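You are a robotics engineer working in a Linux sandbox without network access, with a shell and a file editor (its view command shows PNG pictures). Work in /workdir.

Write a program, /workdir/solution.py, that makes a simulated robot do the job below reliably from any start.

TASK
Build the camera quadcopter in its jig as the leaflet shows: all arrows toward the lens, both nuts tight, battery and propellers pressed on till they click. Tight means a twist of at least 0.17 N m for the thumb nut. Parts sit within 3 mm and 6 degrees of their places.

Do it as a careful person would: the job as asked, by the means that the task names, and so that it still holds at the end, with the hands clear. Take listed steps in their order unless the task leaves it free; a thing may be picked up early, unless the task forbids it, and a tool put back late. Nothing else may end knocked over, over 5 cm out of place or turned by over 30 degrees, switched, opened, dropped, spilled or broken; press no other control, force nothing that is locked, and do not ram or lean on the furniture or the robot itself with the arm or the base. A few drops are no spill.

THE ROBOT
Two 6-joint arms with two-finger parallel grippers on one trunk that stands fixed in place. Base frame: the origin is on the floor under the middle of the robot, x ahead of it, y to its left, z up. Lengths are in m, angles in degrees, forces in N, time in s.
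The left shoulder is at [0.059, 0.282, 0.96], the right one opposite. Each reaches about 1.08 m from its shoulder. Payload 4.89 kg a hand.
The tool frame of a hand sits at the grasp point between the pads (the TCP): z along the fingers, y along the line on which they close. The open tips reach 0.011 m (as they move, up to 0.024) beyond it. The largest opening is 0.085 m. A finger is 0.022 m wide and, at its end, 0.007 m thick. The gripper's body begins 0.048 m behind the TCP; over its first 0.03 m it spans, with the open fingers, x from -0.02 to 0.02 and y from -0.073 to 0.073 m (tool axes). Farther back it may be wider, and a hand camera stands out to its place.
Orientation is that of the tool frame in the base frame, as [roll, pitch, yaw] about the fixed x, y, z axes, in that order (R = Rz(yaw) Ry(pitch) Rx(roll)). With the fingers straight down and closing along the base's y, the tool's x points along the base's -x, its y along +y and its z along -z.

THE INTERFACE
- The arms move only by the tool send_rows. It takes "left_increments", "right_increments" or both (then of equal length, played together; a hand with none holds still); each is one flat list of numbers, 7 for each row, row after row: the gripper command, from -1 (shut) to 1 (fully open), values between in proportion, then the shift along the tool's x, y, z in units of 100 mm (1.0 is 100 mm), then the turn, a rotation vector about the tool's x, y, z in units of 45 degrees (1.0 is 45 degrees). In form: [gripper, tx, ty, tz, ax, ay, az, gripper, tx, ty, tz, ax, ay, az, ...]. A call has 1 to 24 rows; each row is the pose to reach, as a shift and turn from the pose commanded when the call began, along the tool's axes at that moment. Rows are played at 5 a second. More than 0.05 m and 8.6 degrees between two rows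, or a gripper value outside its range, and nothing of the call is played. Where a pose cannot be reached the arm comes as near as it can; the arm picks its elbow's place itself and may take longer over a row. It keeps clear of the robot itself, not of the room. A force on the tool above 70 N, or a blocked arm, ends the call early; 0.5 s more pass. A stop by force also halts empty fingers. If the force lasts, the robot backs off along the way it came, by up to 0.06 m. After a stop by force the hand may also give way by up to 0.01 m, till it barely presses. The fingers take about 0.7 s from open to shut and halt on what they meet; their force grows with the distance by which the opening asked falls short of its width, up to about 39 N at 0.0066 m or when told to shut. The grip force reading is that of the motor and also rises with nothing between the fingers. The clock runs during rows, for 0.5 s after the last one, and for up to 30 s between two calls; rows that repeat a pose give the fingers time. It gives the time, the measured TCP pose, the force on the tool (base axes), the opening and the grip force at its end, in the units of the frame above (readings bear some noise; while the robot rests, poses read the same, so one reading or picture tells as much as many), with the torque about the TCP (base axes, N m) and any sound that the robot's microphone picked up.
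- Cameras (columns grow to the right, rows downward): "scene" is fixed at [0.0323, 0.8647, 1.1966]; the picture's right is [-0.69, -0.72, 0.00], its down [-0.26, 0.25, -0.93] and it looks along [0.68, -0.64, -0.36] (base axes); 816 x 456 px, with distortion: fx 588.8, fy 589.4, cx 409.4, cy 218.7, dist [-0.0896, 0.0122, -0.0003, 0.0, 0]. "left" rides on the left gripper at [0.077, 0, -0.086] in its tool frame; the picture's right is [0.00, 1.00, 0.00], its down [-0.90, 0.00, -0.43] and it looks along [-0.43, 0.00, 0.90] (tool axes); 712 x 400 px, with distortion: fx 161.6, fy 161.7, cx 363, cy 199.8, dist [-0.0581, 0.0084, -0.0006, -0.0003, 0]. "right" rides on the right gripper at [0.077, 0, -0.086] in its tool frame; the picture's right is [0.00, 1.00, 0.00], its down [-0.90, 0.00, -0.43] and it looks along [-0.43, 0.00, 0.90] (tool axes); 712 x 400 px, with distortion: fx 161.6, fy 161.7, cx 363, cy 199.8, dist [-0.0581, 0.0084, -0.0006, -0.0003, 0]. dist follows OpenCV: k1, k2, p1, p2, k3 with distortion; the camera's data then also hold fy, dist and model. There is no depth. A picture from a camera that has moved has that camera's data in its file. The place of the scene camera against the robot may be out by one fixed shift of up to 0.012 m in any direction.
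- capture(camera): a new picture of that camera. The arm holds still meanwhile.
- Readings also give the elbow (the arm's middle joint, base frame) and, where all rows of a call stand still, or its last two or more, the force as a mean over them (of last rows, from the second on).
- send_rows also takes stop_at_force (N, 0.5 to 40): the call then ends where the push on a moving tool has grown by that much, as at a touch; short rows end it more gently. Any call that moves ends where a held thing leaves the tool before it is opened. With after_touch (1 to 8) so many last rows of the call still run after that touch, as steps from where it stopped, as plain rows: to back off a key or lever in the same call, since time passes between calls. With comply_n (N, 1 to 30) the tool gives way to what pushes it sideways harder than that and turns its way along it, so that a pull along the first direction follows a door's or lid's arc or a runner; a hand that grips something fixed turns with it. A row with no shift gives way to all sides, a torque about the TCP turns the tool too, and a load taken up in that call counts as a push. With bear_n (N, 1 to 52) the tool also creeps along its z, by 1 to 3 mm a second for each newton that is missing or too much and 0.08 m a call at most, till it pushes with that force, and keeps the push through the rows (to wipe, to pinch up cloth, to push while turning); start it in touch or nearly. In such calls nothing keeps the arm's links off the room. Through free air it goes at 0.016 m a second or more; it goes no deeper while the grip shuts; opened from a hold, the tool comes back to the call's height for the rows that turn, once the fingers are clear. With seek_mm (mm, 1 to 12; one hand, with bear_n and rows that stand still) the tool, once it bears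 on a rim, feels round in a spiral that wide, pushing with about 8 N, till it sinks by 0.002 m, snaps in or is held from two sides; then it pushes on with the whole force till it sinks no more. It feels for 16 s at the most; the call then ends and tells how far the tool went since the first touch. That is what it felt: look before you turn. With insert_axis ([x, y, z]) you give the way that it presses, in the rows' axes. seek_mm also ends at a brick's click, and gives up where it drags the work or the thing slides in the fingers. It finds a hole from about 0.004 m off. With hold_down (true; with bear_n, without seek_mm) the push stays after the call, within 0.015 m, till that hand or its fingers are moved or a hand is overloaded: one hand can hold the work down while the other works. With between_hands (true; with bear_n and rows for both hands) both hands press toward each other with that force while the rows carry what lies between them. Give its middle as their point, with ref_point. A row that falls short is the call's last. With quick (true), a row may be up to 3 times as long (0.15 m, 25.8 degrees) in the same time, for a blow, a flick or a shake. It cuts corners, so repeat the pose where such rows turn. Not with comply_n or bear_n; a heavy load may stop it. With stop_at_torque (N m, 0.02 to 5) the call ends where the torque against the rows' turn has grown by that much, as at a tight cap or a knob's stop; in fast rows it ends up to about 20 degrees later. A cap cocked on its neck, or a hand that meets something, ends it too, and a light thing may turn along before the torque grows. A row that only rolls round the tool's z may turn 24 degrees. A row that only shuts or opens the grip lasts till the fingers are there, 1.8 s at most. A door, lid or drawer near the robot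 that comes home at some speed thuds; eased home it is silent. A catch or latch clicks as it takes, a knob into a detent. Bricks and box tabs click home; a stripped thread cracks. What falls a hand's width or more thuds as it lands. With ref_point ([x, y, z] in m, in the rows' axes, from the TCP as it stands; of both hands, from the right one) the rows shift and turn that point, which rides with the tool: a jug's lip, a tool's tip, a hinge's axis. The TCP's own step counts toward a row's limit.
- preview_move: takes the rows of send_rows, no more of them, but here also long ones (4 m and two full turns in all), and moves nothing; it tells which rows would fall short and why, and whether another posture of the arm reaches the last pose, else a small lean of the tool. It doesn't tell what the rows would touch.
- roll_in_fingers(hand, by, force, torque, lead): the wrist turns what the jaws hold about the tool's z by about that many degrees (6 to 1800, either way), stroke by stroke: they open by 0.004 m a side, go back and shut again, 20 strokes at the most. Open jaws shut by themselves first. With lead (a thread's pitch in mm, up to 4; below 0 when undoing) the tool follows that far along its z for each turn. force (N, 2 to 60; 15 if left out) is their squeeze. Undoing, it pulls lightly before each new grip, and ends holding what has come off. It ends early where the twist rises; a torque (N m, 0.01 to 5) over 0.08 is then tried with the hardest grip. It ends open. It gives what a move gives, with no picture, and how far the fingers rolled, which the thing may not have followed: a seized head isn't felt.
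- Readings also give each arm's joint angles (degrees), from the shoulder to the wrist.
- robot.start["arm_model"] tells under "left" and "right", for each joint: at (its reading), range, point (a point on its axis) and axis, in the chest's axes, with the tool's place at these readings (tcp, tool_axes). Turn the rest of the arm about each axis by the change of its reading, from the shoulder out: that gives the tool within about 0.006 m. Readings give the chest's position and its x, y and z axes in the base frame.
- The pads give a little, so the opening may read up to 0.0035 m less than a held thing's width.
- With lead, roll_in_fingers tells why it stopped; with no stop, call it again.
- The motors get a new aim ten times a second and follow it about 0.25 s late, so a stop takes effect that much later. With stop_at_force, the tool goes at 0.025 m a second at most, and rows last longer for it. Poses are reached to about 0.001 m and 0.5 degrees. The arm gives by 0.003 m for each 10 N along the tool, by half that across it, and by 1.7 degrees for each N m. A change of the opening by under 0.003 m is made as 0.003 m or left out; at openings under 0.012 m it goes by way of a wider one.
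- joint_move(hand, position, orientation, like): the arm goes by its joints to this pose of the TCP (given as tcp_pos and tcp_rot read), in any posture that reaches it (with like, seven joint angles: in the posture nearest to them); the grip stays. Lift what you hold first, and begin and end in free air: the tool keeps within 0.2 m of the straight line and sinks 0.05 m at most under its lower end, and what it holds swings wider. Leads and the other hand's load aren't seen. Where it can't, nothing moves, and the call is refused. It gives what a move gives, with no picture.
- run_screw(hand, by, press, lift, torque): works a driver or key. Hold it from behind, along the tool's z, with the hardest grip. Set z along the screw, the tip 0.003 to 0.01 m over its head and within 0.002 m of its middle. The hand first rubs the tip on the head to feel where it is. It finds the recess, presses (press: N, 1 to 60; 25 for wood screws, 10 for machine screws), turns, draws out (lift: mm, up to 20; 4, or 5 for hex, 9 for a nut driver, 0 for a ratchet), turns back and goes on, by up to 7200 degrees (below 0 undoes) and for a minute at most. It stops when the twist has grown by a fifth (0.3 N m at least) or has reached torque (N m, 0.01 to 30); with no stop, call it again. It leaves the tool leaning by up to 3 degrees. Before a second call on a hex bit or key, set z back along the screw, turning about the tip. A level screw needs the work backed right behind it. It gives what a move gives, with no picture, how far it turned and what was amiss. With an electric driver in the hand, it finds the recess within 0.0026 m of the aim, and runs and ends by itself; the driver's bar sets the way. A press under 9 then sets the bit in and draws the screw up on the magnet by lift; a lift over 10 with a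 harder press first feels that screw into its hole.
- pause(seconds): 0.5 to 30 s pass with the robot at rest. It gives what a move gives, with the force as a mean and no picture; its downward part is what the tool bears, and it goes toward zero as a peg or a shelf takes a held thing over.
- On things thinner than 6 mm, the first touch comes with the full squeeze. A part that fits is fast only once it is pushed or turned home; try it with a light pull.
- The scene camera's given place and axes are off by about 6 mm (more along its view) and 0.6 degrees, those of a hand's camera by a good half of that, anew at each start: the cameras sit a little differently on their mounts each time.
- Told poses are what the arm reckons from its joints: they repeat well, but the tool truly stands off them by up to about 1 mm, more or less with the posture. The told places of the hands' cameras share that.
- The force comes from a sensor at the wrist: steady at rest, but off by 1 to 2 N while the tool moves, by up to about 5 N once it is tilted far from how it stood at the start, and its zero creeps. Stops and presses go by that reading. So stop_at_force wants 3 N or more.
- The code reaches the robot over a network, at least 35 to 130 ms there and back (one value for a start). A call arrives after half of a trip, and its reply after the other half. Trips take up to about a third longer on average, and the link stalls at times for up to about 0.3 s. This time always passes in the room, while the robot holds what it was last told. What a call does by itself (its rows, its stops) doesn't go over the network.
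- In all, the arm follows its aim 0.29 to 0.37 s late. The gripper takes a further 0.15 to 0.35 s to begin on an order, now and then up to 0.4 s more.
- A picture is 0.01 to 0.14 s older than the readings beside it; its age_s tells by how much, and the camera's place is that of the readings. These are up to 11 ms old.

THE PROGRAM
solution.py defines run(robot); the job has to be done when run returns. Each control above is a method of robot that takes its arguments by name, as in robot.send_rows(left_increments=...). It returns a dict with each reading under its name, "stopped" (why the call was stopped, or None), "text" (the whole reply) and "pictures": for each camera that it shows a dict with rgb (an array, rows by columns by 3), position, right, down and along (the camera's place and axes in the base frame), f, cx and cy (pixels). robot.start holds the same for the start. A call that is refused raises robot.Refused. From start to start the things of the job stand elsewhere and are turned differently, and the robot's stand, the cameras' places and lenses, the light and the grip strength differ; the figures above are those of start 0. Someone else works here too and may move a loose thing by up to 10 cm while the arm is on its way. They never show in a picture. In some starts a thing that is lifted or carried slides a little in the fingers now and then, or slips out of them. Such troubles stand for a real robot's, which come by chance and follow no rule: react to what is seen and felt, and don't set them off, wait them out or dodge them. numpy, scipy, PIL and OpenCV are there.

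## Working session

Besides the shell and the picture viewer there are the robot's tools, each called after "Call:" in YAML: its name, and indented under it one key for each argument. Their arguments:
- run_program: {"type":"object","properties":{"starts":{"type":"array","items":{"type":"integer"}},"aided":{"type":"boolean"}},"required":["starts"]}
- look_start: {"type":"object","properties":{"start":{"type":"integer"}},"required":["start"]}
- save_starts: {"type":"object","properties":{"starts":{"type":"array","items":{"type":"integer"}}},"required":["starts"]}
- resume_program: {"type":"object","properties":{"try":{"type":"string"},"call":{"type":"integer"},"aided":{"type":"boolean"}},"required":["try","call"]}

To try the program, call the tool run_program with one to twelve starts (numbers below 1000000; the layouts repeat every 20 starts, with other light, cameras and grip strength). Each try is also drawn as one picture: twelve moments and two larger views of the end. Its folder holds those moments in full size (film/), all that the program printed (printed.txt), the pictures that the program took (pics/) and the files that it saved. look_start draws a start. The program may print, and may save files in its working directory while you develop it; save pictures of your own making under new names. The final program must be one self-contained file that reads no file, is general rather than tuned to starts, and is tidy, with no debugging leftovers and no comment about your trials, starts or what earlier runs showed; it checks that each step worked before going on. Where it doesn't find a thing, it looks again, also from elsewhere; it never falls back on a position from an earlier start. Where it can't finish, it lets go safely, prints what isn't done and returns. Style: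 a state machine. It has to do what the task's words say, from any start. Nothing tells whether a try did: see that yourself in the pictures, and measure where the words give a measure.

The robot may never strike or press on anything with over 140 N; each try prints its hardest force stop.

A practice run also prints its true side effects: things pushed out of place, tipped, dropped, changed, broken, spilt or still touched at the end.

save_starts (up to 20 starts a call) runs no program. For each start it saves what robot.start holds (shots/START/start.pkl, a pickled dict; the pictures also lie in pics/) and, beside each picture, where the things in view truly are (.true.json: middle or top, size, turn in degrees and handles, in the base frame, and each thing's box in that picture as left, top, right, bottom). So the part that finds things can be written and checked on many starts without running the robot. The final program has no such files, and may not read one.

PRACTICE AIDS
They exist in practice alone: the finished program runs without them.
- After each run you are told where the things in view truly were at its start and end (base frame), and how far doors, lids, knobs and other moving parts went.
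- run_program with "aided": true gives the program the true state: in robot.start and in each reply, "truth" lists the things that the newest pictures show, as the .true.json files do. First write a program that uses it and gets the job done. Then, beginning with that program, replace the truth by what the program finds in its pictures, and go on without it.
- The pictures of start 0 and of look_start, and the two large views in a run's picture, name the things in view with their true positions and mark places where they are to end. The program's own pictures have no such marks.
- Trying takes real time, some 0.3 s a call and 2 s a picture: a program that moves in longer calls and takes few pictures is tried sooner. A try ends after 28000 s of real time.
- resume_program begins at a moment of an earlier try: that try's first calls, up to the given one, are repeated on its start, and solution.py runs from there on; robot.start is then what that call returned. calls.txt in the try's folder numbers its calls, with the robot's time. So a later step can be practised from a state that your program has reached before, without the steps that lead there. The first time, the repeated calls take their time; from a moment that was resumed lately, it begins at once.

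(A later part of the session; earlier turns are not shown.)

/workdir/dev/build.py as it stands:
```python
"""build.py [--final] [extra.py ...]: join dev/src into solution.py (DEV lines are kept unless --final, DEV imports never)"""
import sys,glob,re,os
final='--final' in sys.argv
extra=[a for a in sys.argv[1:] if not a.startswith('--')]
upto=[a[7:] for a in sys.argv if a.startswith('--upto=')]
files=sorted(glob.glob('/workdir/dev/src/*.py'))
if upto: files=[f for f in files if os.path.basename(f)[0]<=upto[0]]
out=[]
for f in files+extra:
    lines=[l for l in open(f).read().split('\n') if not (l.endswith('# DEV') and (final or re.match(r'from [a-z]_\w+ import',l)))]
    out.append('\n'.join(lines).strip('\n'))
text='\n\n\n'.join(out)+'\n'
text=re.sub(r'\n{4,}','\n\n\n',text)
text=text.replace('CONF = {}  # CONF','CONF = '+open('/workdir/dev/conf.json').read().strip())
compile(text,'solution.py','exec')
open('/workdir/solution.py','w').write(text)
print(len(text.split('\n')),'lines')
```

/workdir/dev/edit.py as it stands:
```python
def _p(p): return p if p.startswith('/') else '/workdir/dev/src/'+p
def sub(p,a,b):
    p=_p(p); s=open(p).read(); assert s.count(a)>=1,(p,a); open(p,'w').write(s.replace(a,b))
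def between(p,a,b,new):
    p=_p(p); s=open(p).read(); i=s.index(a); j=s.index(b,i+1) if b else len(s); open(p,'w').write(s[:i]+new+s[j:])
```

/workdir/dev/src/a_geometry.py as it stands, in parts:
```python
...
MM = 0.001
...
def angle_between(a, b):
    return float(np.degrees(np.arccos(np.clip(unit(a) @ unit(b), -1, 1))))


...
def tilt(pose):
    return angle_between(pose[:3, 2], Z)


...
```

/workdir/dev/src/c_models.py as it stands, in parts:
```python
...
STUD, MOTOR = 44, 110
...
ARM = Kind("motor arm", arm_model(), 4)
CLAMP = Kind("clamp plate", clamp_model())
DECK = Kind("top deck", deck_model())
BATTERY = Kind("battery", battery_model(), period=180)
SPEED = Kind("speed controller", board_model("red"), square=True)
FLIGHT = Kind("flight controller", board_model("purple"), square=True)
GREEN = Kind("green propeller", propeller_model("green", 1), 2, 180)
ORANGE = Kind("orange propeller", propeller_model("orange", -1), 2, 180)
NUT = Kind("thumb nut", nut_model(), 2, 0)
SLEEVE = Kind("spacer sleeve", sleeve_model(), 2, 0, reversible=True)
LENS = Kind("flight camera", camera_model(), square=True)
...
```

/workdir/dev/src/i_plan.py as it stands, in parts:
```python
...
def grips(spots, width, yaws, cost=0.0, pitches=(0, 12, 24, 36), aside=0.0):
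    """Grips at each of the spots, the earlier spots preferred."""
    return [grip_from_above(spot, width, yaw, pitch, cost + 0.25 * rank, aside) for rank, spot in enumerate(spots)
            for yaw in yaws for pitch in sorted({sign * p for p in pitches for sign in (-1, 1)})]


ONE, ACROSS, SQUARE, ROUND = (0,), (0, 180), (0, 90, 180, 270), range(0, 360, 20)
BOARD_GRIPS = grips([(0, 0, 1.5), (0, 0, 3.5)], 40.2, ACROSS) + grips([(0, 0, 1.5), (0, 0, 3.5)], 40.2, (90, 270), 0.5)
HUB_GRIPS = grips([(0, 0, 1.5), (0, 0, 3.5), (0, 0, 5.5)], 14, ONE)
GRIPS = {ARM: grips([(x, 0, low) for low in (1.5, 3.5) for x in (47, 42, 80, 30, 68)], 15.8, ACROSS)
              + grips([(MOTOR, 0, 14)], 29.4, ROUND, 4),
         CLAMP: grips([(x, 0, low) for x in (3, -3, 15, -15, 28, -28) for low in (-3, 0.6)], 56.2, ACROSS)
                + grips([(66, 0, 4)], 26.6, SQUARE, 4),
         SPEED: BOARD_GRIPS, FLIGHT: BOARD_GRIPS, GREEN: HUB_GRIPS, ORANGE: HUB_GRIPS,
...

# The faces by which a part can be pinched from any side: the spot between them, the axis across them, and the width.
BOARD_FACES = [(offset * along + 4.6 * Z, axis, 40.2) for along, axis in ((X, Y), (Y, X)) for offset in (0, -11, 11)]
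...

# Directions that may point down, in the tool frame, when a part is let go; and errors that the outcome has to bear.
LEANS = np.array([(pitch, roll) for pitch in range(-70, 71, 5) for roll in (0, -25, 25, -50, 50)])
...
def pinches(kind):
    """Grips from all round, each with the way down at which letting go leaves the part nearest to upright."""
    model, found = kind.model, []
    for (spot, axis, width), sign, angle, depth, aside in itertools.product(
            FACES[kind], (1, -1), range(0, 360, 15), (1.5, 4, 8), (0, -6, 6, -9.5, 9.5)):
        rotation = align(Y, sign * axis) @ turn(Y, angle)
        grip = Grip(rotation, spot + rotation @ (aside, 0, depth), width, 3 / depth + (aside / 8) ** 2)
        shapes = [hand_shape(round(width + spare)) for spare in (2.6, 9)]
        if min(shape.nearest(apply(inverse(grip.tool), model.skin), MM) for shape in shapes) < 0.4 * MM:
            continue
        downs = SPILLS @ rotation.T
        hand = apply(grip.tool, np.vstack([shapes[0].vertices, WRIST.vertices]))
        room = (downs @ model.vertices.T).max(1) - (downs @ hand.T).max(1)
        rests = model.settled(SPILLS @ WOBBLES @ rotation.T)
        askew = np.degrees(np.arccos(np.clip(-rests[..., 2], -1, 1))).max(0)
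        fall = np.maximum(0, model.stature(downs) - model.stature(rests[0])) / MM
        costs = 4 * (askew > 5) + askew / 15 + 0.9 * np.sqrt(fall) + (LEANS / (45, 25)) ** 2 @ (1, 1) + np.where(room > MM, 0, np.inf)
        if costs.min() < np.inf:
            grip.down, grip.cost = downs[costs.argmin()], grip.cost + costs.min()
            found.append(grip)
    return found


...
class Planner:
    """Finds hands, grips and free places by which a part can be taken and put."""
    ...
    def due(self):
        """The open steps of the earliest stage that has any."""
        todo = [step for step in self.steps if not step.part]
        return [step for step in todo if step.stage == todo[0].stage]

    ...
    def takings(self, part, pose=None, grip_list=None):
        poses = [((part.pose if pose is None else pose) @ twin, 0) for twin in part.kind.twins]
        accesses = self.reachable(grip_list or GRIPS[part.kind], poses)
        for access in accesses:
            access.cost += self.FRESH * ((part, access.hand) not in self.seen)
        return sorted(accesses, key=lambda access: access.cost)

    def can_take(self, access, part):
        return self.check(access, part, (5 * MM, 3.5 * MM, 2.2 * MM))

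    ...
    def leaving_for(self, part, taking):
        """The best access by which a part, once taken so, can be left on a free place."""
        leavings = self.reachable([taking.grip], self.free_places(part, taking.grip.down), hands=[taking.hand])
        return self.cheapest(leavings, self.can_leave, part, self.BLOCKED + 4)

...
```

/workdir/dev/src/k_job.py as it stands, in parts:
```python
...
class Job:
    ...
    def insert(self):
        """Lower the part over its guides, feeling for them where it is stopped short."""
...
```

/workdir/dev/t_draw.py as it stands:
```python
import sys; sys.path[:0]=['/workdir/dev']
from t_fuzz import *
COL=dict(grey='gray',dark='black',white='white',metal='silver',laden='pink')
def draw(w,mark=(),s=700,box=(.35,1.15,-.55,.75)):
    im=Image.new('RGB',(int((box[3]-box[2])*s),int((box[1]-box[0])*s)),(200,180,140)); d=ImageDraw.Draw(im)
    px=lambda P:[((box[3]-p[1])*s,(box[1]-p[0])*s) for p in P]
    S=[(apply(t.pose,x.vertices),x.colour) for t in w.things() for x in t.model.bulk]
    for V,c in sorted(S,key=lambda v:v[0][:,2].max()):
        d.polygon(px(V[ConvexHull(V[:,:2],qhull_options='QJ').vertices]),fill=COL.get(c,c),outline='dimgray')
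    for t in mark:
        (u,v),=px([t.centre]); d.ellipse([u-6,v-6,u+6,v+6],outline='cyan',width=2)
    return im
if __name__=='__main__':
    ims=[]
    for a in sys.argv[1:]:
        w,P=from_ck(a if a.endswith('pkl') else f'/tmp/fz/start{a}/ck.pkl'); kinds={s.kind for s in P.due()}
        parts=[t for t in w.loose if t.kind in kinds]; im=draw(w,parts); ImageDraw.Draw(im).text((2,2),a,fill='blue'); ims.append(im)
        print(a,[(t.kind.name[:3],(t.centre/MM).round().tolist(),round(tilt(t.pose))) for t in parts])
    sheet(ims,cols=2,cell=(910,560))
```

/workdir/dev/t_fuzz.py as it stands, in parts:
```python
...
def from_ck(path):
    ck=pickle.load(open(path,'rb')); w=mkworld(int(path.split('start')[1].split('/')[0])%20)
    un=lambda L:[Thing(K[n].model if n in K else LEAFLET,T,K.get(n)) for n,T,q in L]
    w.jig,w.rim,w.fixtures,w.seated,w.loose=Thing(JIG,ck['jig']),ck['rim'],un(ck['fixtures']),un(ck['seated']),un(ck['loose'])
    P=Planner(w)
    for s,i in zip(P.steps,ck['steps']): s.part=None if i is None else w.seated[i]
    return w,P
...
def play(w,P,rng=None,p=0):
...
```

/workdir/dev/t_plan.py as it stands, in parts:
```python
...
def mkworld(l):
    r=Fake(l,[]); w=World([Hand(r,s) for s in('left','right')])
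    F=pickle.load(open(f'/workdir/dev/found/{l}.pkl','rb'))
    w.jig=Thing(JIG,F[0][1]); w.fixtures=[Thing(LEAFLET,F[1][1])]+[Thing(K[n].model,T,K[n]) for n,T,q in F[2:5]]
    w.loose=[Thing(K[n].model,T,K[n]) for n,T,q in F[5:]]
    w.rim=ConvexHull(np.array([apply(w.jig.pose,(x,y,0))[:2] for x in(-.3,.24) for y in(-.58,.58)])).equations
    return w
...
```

View /tmp/a.png

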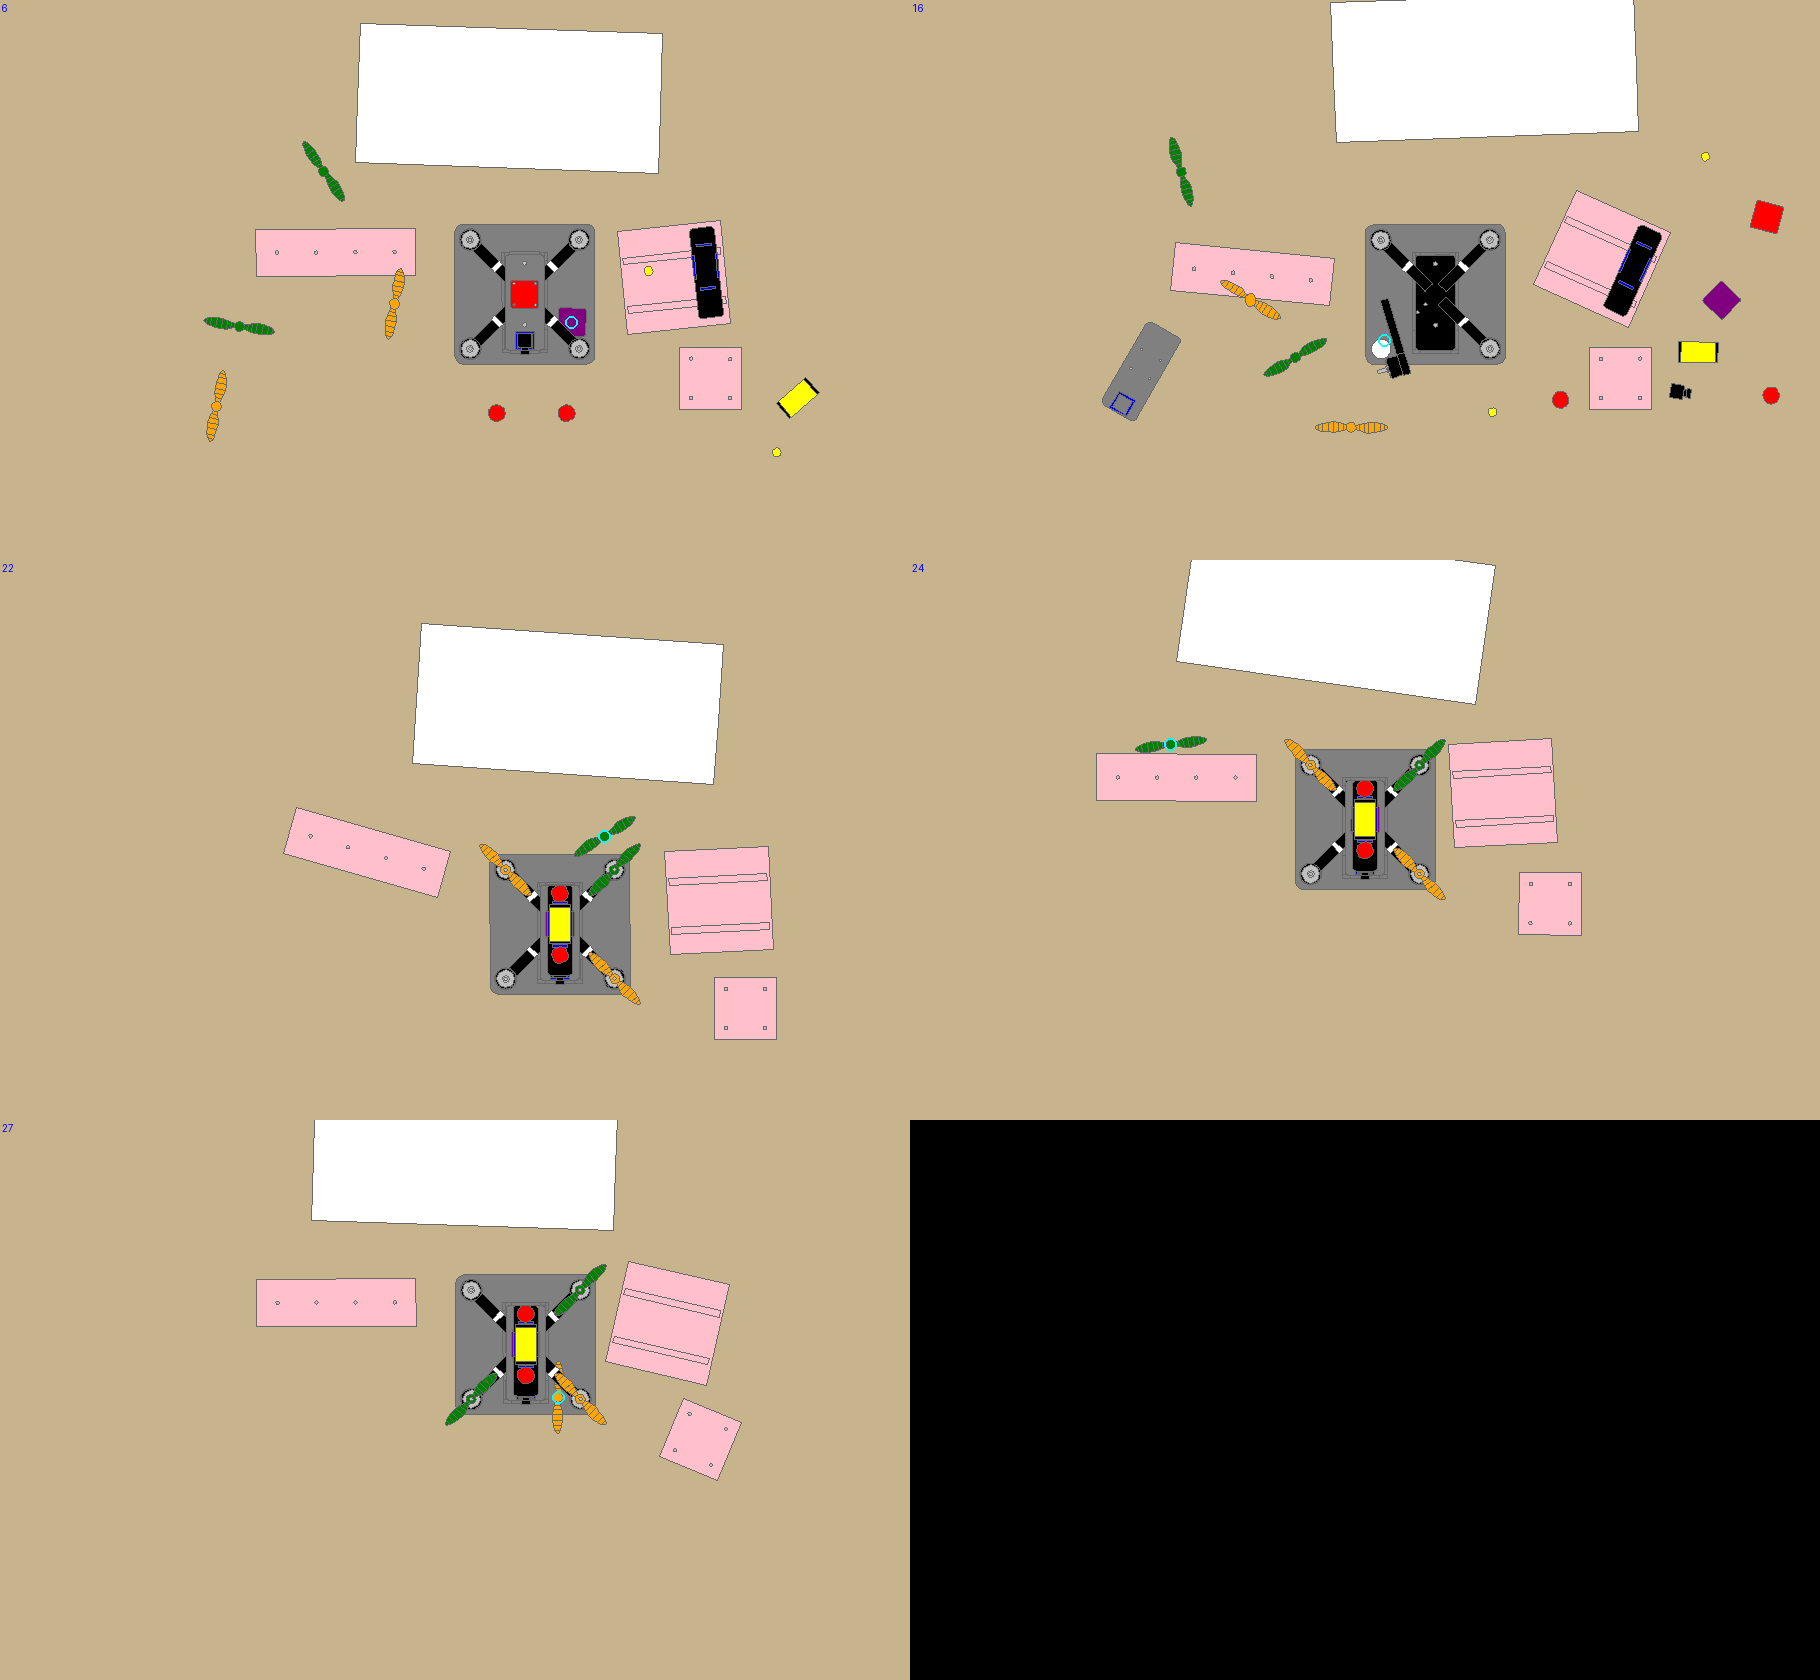

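```bash
cd /workdir; cat > /tmp/a.py <<'EOF'
import sys; sys.path[:0]=['/workdir/dev']
from t_fuzz import *
for a in (16,22,24):
    w,P=from_ck(f'/tmp/fz/start{a}/ck.pkl'); part=[t for t in w.loose if t.kind is P.due()[0].kind][0]
    T=P.takings(part,grip_list=pinches(part.kind)); ok=[t for t in T if P.can_take(t,part)]
    print(a,len(pinches(part.kind)),len(T),len(ok))
    for t in sorted(ok,key=lambda t:t.cost+t.grip.cost)[:14]:
        l=P.leaving_for(part,t)
        print('  ',t.hand.side,round(t.cost,1),round(t.grip.cost,1),'lean',round(180-tilt(t.tool)),'w',t.grip.width,'down',t.grip.down.round(2),'leave',l and round(l.cost,1), 'lean there',round(angle_between(t.grip.tool[:3,2],t.grip.down)))
EOF
python /tmp/a.py
```

```text
16 1461 274 0
22 2010 732 0
24 2010 468 0
```

```bash
cd /workdir; cat > /tmp/e.py <<'EOF'
import sys; sys.path.insert(0,'/workdir/dev')
from edit import sub, between
sub('i_plan.py','''         CLAMP: grips([(x, 0, low) for x in (3, -3, 15, -15, 28, -28) for low in (-3, 0.6)], 56.2, ACROSS)
''','''         CLAMP: grips([(x, 0, low) for x in (3, -3, 15, -15, 28, -28) for low in (-3, -1, 0.6)], 56.2, ACROSS)
''')
sub('i_plan.py','''HUB_GRIPS = grips([(0, 0, 1.5), (0, 0, 3.5), (0, 0, 5.5)], 14, ONE)''','''HUB_GRIPS = grips([(0, 0, 1.5), (0, 0, 3.5), (0, 0, 5.5)], 14, ONE) + grips([(0, 0, 8.8)], 14, (0, 45, 90, 135), 4, (0, 20))''')
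between('i_plan.py','# The faces by which','# Directions that may','''# The faces by which a part can be pinched from any side, the better ones first: the spot between them, their axis, the width.
BOARD_FACES = [(offset * along + 4.6 * Z, axis, 40.2) for offset in (0, -11, 11) for along, axis in ((X, Y), (Y, X))]
HUB_FACES = [((0, 0, 6.5), Y, 14), ((0, 0, 10.7), X, 14), ((0, 4.5, 6.5), Z, 13), ((0, -4.5, 6.5), Z, 13),
             ((0, 0, 2.3), Y, 14), ((0, 0, 0.6), X, 14)]
FACES = {ARM: [((80, 0, 5), Y, 15.8), ((MOTOR, 0, 19), Y, 29.4), ((MOTOR, 0, 19), X, 29.4), ((75, 0, 5), Z, 10.3),
               ((40, 0, 5), Z, 10.3), ((40, 0, 5), Y, 15.8)],
         CLAMP: [((x, 0, 1.5), Y, 56.2) for x in (3, -42, 66)] + [((-28, y, 1.5), Z, 3) for y in (-21, 21)],
         DECK: [((x, 0, 1.6), Y, 36.4) for x in (0, -44, 60)] + [((-40, y, 1.6), Z, 3.2) for y in (-11, 11)],
         SPEED: BOARD_FACES, FLIGHT: BOARD_FACES, GREEN: HUB_FACES, ORANGE: HUB_FACES,
         LENS: [((0, 0, 11), Y, 19.6), ((5.2, 0, 13.7), X, 29.9), ((0, 0, 11), Z, 22)],
         SLEEVE: [((0, 0, 13), Y, 12.7), ((0, 0, 20), Y, 12.7)],
         NUT: [((0, 0, 9), Y, 24.6), ((0, 0, 7), Z, 14)],
         BATTERY: [((x, 0, 11), Y, 29.6) for x in (0, -14, 14)] + [((0, 0, 11), X, 56.4)]}

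''')
sub('i_plan.py','''    for (spot, axis, width), sign, angle, depth, aside in itertools.product(
            FACES[kind], (1, -1),''','''    for (rank, (spot, axis, width)), sign, angle, depth, aside in itertools.product(
            enumerate(FACES[kind]), (1, -1),''')
sub('i_plan.py','width, 3 / depth + (aside / 8) ** 2)','width, 3 / depth + (aside / 8) ** 2 + max(0, rank - 3))')
EOF
python /tmp/e.py; python /tmp/a.py | cut -c1-150 | awk 'NR<30'; cat > /tmp/b.py <<'EOF'
import sys,signal,traceback; sys.path[:0]=['/workdir/dev']
from t_fuzz import *
w=mkworld(17); P=Planner(w)
def h(*a):
    print([(t.kind.name[:3],(t.centre/MM).round().tolist(),round(tilt(t.pose))) for t in w.loose],P.due()[0].kind.name); print([f.name for f in traceback.extract_stack()]); raise SystemExit
signal.signal(signal.SIGALRM,h); signal.alarm(120)
print(play(w,P,np.random.default_rng(17),.2))
EOF
python /tmp/b.py
```

```text
16 2452 443 102
   right 2.2 8.4 lean 5 w 0.0103 down [ 0.06 -0.64 -0.77] leave 3.6 lean there 50
   left 2.2 8.4 lean 5 w 0.0103 down [ 0.06 -0.64 -0.77] leave 3.5 lean there 50
   right 2.9 8.0 lean 5 w 0.0103 down [ 0.06 -0.64 -0.77] leave 3.6 lean there 50
   left 2.9 8.0 lean 5 w 0.0103 down [ 0.06 -0.64 -0.77] leave 3.5 lean there 50
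   right 2.2 9.0 lean 5 w 0.0103 down [ 0.06 -0.64 -0.77] leave 3.9 lean there 50
   left 2.8 8.4 lean 5 w 0.0103 down [ 0.06 -0.64 -0.77] leave 3.6 lean there 50
   left 2.2 9.0 lean 5 w 0.0103 down [ 0.06 -0.64 -0.77] leave 3.6 lean there 50
   left 3.4 8.0 lean 5 w 0.0103 down [ 0.06 -0.64 -0.77] leave 3.6 lean there 50
   left 2.9 8.6 lean 11 w 0.0103 down [ 0.06 -0.64 -0.77] leave 3.8 lean there 53
   left 3.1 8.5 lean 20 w 0.0103 down [ 0.06 -0.64 -0.77] leave 3.6 lean there 51
   right 2.4 9.2 lean 11 w 0.0103 down [ 0.06 -0.64 -0.77] leave 3.7 lean there 53
   left 2.4 9.2 lean 11 w 0.0103 down [ 0.06 -0.64 -0.77] leave 3.6 lean there 53
   right 2.2 9.5 lean 5 w 0.0103 down [ 0.   -0.64 -0.77] leave 3.6 lean there 50
   left 2.2 9.5 lean 5 w 0.0103 down [ 0.   -0.64 -0.77] leave 3.5 lean there 50
22 2520 1584 56
   right 2.0 17.1 lean 0 w 0.014 down [-0.    0.82  0.57] leave 2.9 lean there 55
   right 2.0 17.1 lean 0 w 0.014 down [-0.   -0.82  0.57] leave 2.9 lean there 55
   left 2.1 17.1 lean 0 w 0.014 down [-0.   -0.82  0.57] leave 2.9 lean there 55
   left 2.1 17.1 lean 0 w 0.014 down [-0.    0.82  0.57] leave 2.9 lean there 55
   left 2.2 17.1 lean 0 w 0.014 down [-0.    0.82  0.57] leave 2.9 lean there 55
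   left 2.2 17.1 lean 0 w 0.014 down [-0.   -0.82  0.57] leave 2.9 lean there 55
   right 2.0 17.7 lean 0 w 0.014 down [-0.    0.82  0.57] leave 2.9 lean there 55
   right 2.0 17.7 lean 0 w 0.014 down [-0.   -0.82  0.57] leave 2.9 lean there 55
   left 2.1 17.7 lean 0 w 0.014 down [-0.    0.82  0.57] leave 2.9 lean there 55
   left 2.1 17.7 lean 0 w 0.014 down [-0.   -0.82  0.57] leave 2.9 lean there 55
   left 2.2 17.7 lean 0 w 0.014 down [-0.   -0.82  0.57] leave 2.9 lean there 55
   left 2.2 17.7 lean 0 w 0.014 down [-0.    0.82  0.57] leave 2.9 lean there 55
   right 2.8 17.1 lean 0 w 0.014 down [-0.   -0.82  0.57] leave 2.9 lean there 55
[('top', [666.0, -152.0, 758.0], 0), ('bat', [430.0, -81.0, 751.0], 0), ('gre', [661.0, 421.0, 753.0], 2), ('gre', [552.0, 255.0, 746.0], 0), ('ora', [460.0, -0.0, 746.0], 0), ('ora', [769.0, 361.0, 746.0], 0), ('thu', [540.0, -60.0, 746.0], 0), ('thu', [663.0, -367.0, 746.0], 0), ('spa', [690.0, 10.0, 752.0], 90), ('spa', [798.0, -157.0, 753.0], 0)] spacer sleeve
['<module>', 'play', 'next_move', 'move_for', 'clearing', 'turning', 'cheapest', 'can_take', 'check', 'room', '_all', 'h']
```

```bash
cd /workdir
timeout 400 python dev/t_plan.py 0 3 6 9 12 15 18 | cut -c1-200; python dev/build.py dev/exp/harness.py
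```

```text
0 4s/1  [gre] [cla] mot:7p12 spe:3p12 [spa] fli:2p12
3 1s/0 
6 6s/1  mot:4p12 [thuT44>0>0] [thu] gre:2p12
9 2s/0  [ora] [gre] [thuT40>0>0]
12 5s/4  mot:4 [greT96>40>0]
15 8s/5  [thu] [oraT95>40>0] [grep12]
18 2s/1  mot:3p12 mot:10p36 spe:5p24 gre:3p12 ora:3p12 gre:5p24
2509 lines
```

Call:
run_program:
  starts: [133,136,137,139,140,134,125,129,138,126,127,131]

```text
start 133: the simulator could not run this start; take another

start 136: the program ran to its end; ended at 1630 s after 659 calls; force stops 0; side effects: none; picture: runs/020_start136/film.png
truly, at the start (base frame, m): motor arm middle [0.588, 0.084, 0.762], turned 76.0 degrees; motor arm middle [0.917, 0.247, 0.762], turned -179.0 degrees; motor arm middle [0.648, 0.364, 0.762], turned -90.0 degrees; motor arm middle [0.571, 0.296, 0.762], turned 74.0 degrees; clamp plate middle [0.845, -0.03, 0.757], turned -172.0 degrees; speed controller middle [0.839, -0.474, 0.744], turned -104.0 degrees; flight controller middle [0.721, -0.409, 0.744], turned 46.0 degrees; flight camera middle [0.59, -0.35, 0.751], turned -8.0 degrees; spacer sleeve middle [0.561, -0.081, 0.753], turned 138.0 degrees; spacer sleeve middle [0.926, -0.386, 0.753], turned 138.0 degrees; top deck middle [0.763, -0.282, 0.758], turned -114.0 degrees; green propeller middle [0.744, 0.088, 0.752], turned -137.0 degrees; orange propeller middle [0.721, 0.264, 0.754], turned -125.0 degrees; green propeller middle [0.904, 0.363, 0.746], turned -162.0 degrees; orange propeller middle [0.697, -0.106, 0.752], turned 112.0 degrees; thumb nut middle [0.585, -0.479, 0.747], turned 152.0 degrees
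truly, at the end (base frame, m): motor arm middle [0.779, 0.048, 0.78], turned 44.0 degrees; motor arm middle [0.68, -0.048, 0.78], turned -137.0 degrees; motor arm middle [0.682, 0.05, 0.78], turned 134.0 degrees; motor arm middle [0.778, -0.05, 0.78], turned -46.0 degrees; clamp plate middle [0.718, 0.0, 0.78], turned -91.0 degrees; speed controller middle [0.73, 0.001, 0.776], turned -91.0 degrees; flight controller middle [0.73, 0.001, 0.785], turned -91.0 degrees; flight camera middle [0.659, 0.001, 0.783], turned -90.0 degrees; top deck middle [0.72, 0.0, 0.803], turned -90.0 degrees; green propeller middle [0.806, -0.079, 0.794], turned 136.0 degrees; orange propeller middle [0.808, 0.077, 0.794], turned -138.0 degrees; green propeller middle [0.653, 0.079, 0.794], turned 137.0 degrees; orange propeller middle [0.651, -0.076, 0.794], turned -139.0 degrees; thumb nut middle [0.774, 0.0, 0.808], turned 124.0 degrees; thumb nut middle [0.686, 0.0, 0.807], turned 127.0 degrees; yellow battery middle [0.729, 0.0, 0.812], turned -90.0 degrees
Setback in take: the battery slipped out of the fingers
Setback in take: the battery slipped out of the fingers
The quadcopter is built.
real 2526 cpu 111 seated 18

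start 137: the program ran to its end; ended at 1938 s after 842 calls; force stops 0; side effects: none; picture: runs/020_start137/film.png
truly, at the start (base frame, m): motor arm middle [0.471, 0.116, 0.762], turned 1.0 degrees; motor arm middle [0.828, 0.483, 0.762], turned 162.0 degrees; motor arm middle [0.497, 0.416, 0.762], turned 89.0 degrees; motor arm middle [0.477, 0.565, 0.762], turned -25.0 degrees; clamp plate middle [0.753, 0.039, 0.756], turned 14.0 degrees; speed controller middle [0.522, -0.364, 0.744], turned -16.0 degrees; flight controller middle [0.624, -0.228, 0.744], turned 23.0 degrees; flight camera middle [0.614, -0.346, 0.751], turned 93.0 degrees; spacer sleeve middle [0.799, -0.157, 0.753], turned -174.0 degrees; spacer sleeve middle [0.775, -0.083, 0.753], turned -5.0 degrees; top deck middle [0.666, -0.152, 0.758], turned -93.0 degrees; green propeller middle [0.661, 0.422, 0.754], turned 153.0 degrees; orange propeller middle [0.768, 0.36, 0.746], turned -87.0 degrees; green propeller middle [0.552, 0.254, 0.746], turned 46.0 degrees; orange propeller middle [0.68, 0.209, 0.748], turned 37.0 degrees; thumb nut middle [0.664, -0.366, 0.747], turned -57.0 degrees
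truly, at the end (base frame, m): motor arm middle [0.68, 0.052, 0.78], turned -43.0 degrees; motor arm middle [0.581, 0.052, 0.78], turned -135.0 degrees; motor arm middle [0.581, 0.15, 0.78], turned 134.0 degrees; motor arm middle [0.679, 0.149, 0.78], turned 44.0 degrees; clamp plate middle [0.618, 0.101, 0.78], turned -90.0 degrees; flight controller middle [0.63, 0.101, 0.785], turned -90.0 degrees; flight camera middle [0.559, 0.101, 0.783], turned -90.0 degrees; top deck middle [0.621, 0.101, 0.803], turned -89.0 degrees; green propeller middle [0.553, 0.178, 0.794], turned 137.0 degrees; orange propeller middle [0.708, 0.177, 0.794], turned -137.0 degrees; green propeller middle [0.709, 0.025, 0.794], turned -42.0 degrees; orange propeller middle [0.552, 0.023, 0.794], turned -138.0 degrees; thumb nut middle [0.586, 0.1, 0.808], turned -75.0 degrees; thumb nut middle [0.674, 0.1, 0.807], turned 93.0 degrees; yellow battery middle [0.63, 0.101, 0.812], turned 91.0 degrees; wing middle [0.696, -0.832, 0.772], turned 2.0 degrees
Setback in survey: there is no clear way for the right hand
Setback in survey: there is no clear way for the left hand
Setback in survey: there is no clear way for the left hand
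The quadcopter is built.
real 2819 cpu 134 seated 18

start 139: the program ran to its end; ended at 1526 s after 672 calls; force stops 0; side effects: none; picture: runs/020_start139/film.png
truly, at the start (base frame, m): motor arm middle [0.67, 0.212, 0.762], turned -106.0 degrees; motor arm middle [0.741, 0.329, 0.762], turned 1.0 degrees; motor arm middle [0.705, 0.395, 0.762], turned 15.0 degrees; motor arm middle [0.728, 0.502, 0.762], turned -108.0 degrees; clamp plate middle [0.859, -0.331, 0.752], turned 124.0 degrees; speed controller middle [0.676, -0.305, 0.744], turned -37.0 degrees; flight controller middle [0.706, 0.01, 0.744], turned 82.0 degrees; flight camera middle [0.658, 0.065, 0.751], turned -93.0 degrees; spacer sleeve middle [0.804, 0.001, 0.759], turned 139.0 degrees; spacer sleeve middle [0.636, -0.043, 0.753], turned -177.0 degrees; top deck middle [0.907, -0.177, 0.758], turned -66.0 degrees; green propeller middle [0.952, 0.269, 0.746], turned 101.0 degrees; orange propeller middle [0.879, 0.57, 0.746], turned -51.0 degrees; green propeller middle [0.853, 0.434, 0.754], turned 86.0 degrees; orange propeller middle [0.833, 0.209, 0.748], turned 41.0 degrees; thumb nut middle [0.632, -0.146, 0.747], turned 79.0 degrees
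truly, at the end (base frame, m): motor arm middle [0.78, 0.052, 0.78], turned -137.0 degrees; motor arm middle [0.781, 0.15, 0.78], turned 134.0 degrees; motor arm middle [0.88, 0.053, 0.78], turned -42.0 degrees; motor arm middle [0.878, 0.15, 0.78], turned 46.0 degrees; clamp plate middle [0.818, 0.1, 0.78], turned -90.0 degrees; speed controller middle [0.83, 0.1, 0.776], turned -90.0 degrees; flight controller middle [0.83, 0.1, 0.785], turned -90.0 degrees; flight camera middle [0.759, 0.1, 0.783], turned -90.0 degrees; spacer sleeve middle [0.874, 0.1, 0.785], turned 135.0 degrees; spacer sleeve middle [0.785, 0.1, 0.785], turned -142.0 degrees; top deck middle [0.821, 0.101, 0.803], turned -90.0 degrees; green propeller middle [0.753, 0.179, 0.794], turned 136.0 degrees; orange propeller middle [0.751, 0.024, 0.794], turned 41.0 degrees; green propeller middle [0.91, 0.025, 0.794], turned -40.0 degrees; orange propeller middle [0.906, 0.179, 0.794], turned 44.0 degrees; thumb nut middle [0.786, 0.1, 0.807], turned -25.0 degrees
Setback in aim: the motor arm slipped out of the fingers
Setback in aim: the clamp plate slipped out of the fingers
Setback in aim: the clamp plate slipped out of the fingers
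The quadcopter is built.
real 2441 cpu 127 seated 18

start 140: the simulator could not run this start; take another

start 134: the simulator could not run this start; take another

start 125: the simulator could not run this start; take another

start 129: the simulator could not run this start; take another

start 138: the simulator could not run this start; take another

start 126: the simulator could not run this start; take another

start 127: the simulator could not run this start; take another

start 131: the program ran to its end; ended at 1443 s after 598 calls; force stops 0; side effects: none; picture: runs/020_start131/film.png
truly, at the start (base frame, m): motor arm middle [0.675, 0.07, 0.762], turned -106.0 degrees; motor arm middle [0.686, 0.175, 0.762], turned -1.0 degrees; motor arm middle [0.664, 0.389, 0.762], turned -154.0 degrees; motor arm middle [0.952, 0.424, 0.762], turned -115.0 degrees; clamp plate middle [0.836, -0.498, 0.752], turned -98.0 degrees; speed controller middle [0.614, -0.418, 0.744], turned -82.0 degrees; flight controller middle [0.803, -0.372, 0.744], turned -2.0 degrees; flight camera middle [0.93, -0.372, 0.751], turned 62.0 degrees; spacer sleeve middle [0.718, -0.502, 0.753], turned -55.0 degrees; spacer sleeve middle [0.765, -0.158, 0.75], turned -47.0 degrees; top deck middle [0.819, -0.299, 0.758], turned -90.0 degrees; green propeller middle [0.81, 0.243, 0.754], turned -49.0 degrees; orange propeller middle [0.663, 0.289, 0.746], turned -32.0 degrees; green propeller middle [0.921, -0.052, 0.746], turned 91.0 degrees; orange propeller middle [0.8, 0.06, 0.748], turned 129.0 degrees; thumb nut middle [0.616, -0.349, 0.755], turned 118.0 degrees
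truly, at the end (base frame, m): motor arm middle [0.731, 0.0, 0.78], turned 135.0 degrees; motor arm middle [0.829, -0.098, 0.78], turned -43.0 degrees; motor arm middle [0.731, -0.099, 0.78], turned -135.0 degrees; motor arm middle [0.828, -0.001, 0.78], turned 45.0 degrees; clamp plate middle [0.768, -0.05, 0.78], turned -90.0 degrees; speed controller middle [0.78, -0.05, 0.776], turned -90.0 degrees; flight controller middle [0.78, -0.05, 0.785], turned -90.0 degrees; flight camera middle [0.709, -0.05, 0.783], turned -90.0 degrees; top deck middle [0.771, -0.05, 0.803], turned -90.0 degrees; green propeller middle [0.702, 0.028, 0.794], turned -43.0 degrees; orange propeller middle [0.857, 0.028, 0.794], turned 43.0 degrees; green propeller middle [0.859, -0.126, 0.794], turned -41.0 degrees; orange propeller middle [0.702, -0.127, 0.794], turned 43.0 degrees; thumb nut middle [0.736, -0.05, 0.807], turned -33.0 degrees; thumb nut middle [0.824, -0.05, 0.808], turned 49.0 degrees; yellow battery middle [0.78, -0.049, 0.812], turned -90.0 degrees
The quadcopter is built.
real 2385 cpu 108 seated 18
```

```bash
cd /workdir; ls -d runs/020*; for d in runs/020_start133 runs/020_start140 runs/020_start125; do ls -la $d 2>/dev/null | head; done; free -m; df -h /workdir /tmp | cat; du -sh runs; cat /sys/fs/cgroup/memory.peak /sys/fs/cgroup/memory.max 2>/dev/null; grep oom /sys/fs/cgroup/memory.events 2>/dev/null; python dev/sum.py 020 | cut -c1-1500
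```

```text
runs/020_start125
runs/020_start126
runs/020_start127
runs/020_start129
runs/020_start131
runs/020_start133
runs/020_start134
runs/020_start136
runs/020_start137
runs/020_start138
runs/020_start139
runs/020_start140
total 152
drwxr-xr-x  4 agent agent   4096 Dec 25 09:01 .
drwxr-xr-x 81 agent agent   4096 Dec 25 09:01 ..
drwxr-xr-x  2 agent agent   4096 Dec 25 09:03 .link
drwxr-xr-x  2 agent agent   4096 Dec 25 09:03 pics
-rw-r--r--  1 agent agent      0 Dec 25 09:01 printed.txt
-rw-r--r--  1 agent agent 137510 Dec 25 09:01 solution.py
total 152
drwxr-xr-x  4 agent agent   4096 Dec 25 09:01 .
drwxr-xr-x 81 agent agent   4096 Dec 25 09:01 ..
drwxr-xr-x  2 agent agent   4096 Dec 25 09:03 .link
drwxr-xr-x  2 agent agent   4096 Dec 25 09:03 pics
-rw-r--r--  1 agent agent      0 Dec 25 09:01 printed.txt
-rw-r--r--  1 agent agent 137510 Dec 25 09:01 solution.py
total 152
drwxr-xr-x  4 agent agent   4096 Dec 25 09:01 .
drwxr-xr-x 81 agent agent   4096 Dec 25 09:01 ..
drwxr-xr-x  2 agent agent   4096 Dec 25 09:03 .link
drwxr-xr-x  2 agent agent   4096 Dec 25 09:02 pics
-rw-r--r--  1 agent agent      0 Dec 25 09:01 printed.txt
-rw-r--r--  1 agent agent 137510 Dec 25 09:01 solution.py
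               total        used        free      shared  buff/cache   available
Mem:            3984         371        3378          13         468        3613
Swap:              0           0           0
Filesystem      Size  Used Avail Use% Mounted on
/dev/vda        252G  9.5G   72G  12% /
/dev/vda        252G  9.5G   72G  12% /
8.0G	runs
/workdir/runs/020_start125 no log
/workdir/runs/020_start126 no log
/workdir/runs/020_start127 no log
/workdir/runs/020_start129 no log
020_start131 t=1440 calls=597 93::examined spacer sleeve [ 764.74 -156.8   749.38] 71.93 0.68  | 161:orange pr:relay | 323:spacer sl:seek+29>+0(0.9) | 333:spacer sl:tilts [72.  0. 42. 30.] | 339:spacer sl:tilts [73. 15. 29. 30.] | 339:spacer sl:relay | 349:spacer sl:examined spacer sleeve [ 607.14 -153.7   752.51] 0.0 0.79 5 | 372:spacer sl:seek+29>+0(0.1) | 395:top deck:seek+13>+0(1.3) | 418:thumb nut:first+9.8>+5.4 | 455:thumb nut:first+6.9>+6.9 | 455:thumb nut:seek+7>+6(1.1) | 532:green pro:slide [-0.72  0.28 -0.97  0.04 -1.37  0.57] px1.6 | 536:green pro:seek+14>+1(0.6)
/workdir/runs/020_start133 no log
/workdir/runs/020_start134 no log
020_start136 t=1624 calls=656 78:green pro:relay | 100:orange pr:relay | 139:clamp pla:relay | 160:motor arm:slide [-0.27 -0.03  0.05  0.    3.14  0.11] px2.0 | 164:motor arm:first+2.5>+2.5 | 164:motor arm:seek+3>+2(2.6) | 171:motor arm:verify[-1.3, -2.7, 0.3, 1.8, -1.1, -2.8, 0.4, 0.24, 0.4] | 188:motor arm:slide [-0.15  0.04  0.24 -0.    0.82  0.03] px0.7 | 235:clamp pla:seek+32>-1(0.8) | 256:speed con:slide [ 0.26 -0.02  3.82 -0.    1.85  0.01] px3.2 | 260:speed con:seek+22>+0(0.6) | 274:flight ca:holdq0.28 | 283:flight ca:first+6.4>+0.3 | 350:spacer sl:seek+39>+0(0.5) | 373:top deck:seek+13>+0(2.3) | 457:battery f:!!battery slipped out of fingers | 473:battery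 f:examined battery [ 647.22 -376.29  750.97] 0.0 0.56 5 | 487:battery f:!!battery slipped out of fingers | 503:battery f:examined battery [ 647.25 -375.82  750.97] 0.0 0.56 5 | 582:orange pr:tilts [25.  0. 25.  0.] | 589:orange pr:tilts [25.  0. 25.  0.] | 589:orange pr:relay | 599:orange pr:examined orange propeller [579.38 100.   746.12] 0.0 0.77 5
020_start137 t=1932 calls=839 0::!!there is no clear way for right hand | 90::!!there is no clear way for left hand | 176::!!there is no clear way for left hand | 349:thumb nut:relay | 391:clamp pla:relay | 426:orange pr:tilts [16.  0. 16.  0.] | 432:orange pr:tilts [17.  0. 17.  0.] | 432:orange pr:relay | 591:spacer sl:seek+29>+0(1.5) | 696:thumb nut:first+9.9>+5.8 | 806:orange pr:seek+13>+1(1.2)
/workdir/runs/020_start138 no log
020_start139 t=1521 calls=669 80:spacer sl:relay | 94:flight co:relay | 137:motor arm:!!motor arm slipped out of fingers | 148:motor arm:examined motor arm [733.38 266.97 750.91] 94.65 0.6 5 | 205:motor arm:tilts [95.  0. 35. 60.] | 211:motor arm:tilts [92.  0. 32. 60.] | 211:motor arm:relay | 222:motor arm:examined motor arm [720.53 260.39 761.32] 0.0 0.67 5 | 263:clamp pla:!!clamp plate slipped out of fingers | 274:clamp pla:examined clamp plate [ 861.18 -321.47  751.32] 0.0 0.7 5 | 293:clamp pla:!!clamp plate slipped out of fingers | 305:clamp pla:examined clamp plate [860.24  10.38 763.68] 6.28 0.77 5 | 380:flight ca:first+5.0>+0.2 | 445:spacer sl:seek+40>+0(2.1) | 469:top deck:first+2.5>+0.1 | 495:thumb nut:first+10.4>+5.5 | 622:orange pr:tilts [17.  0. 17.  0.] | 628:orange pr:tilts [16.  0. 16.  0.]
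/workdir/runs/020_start140 no log
```

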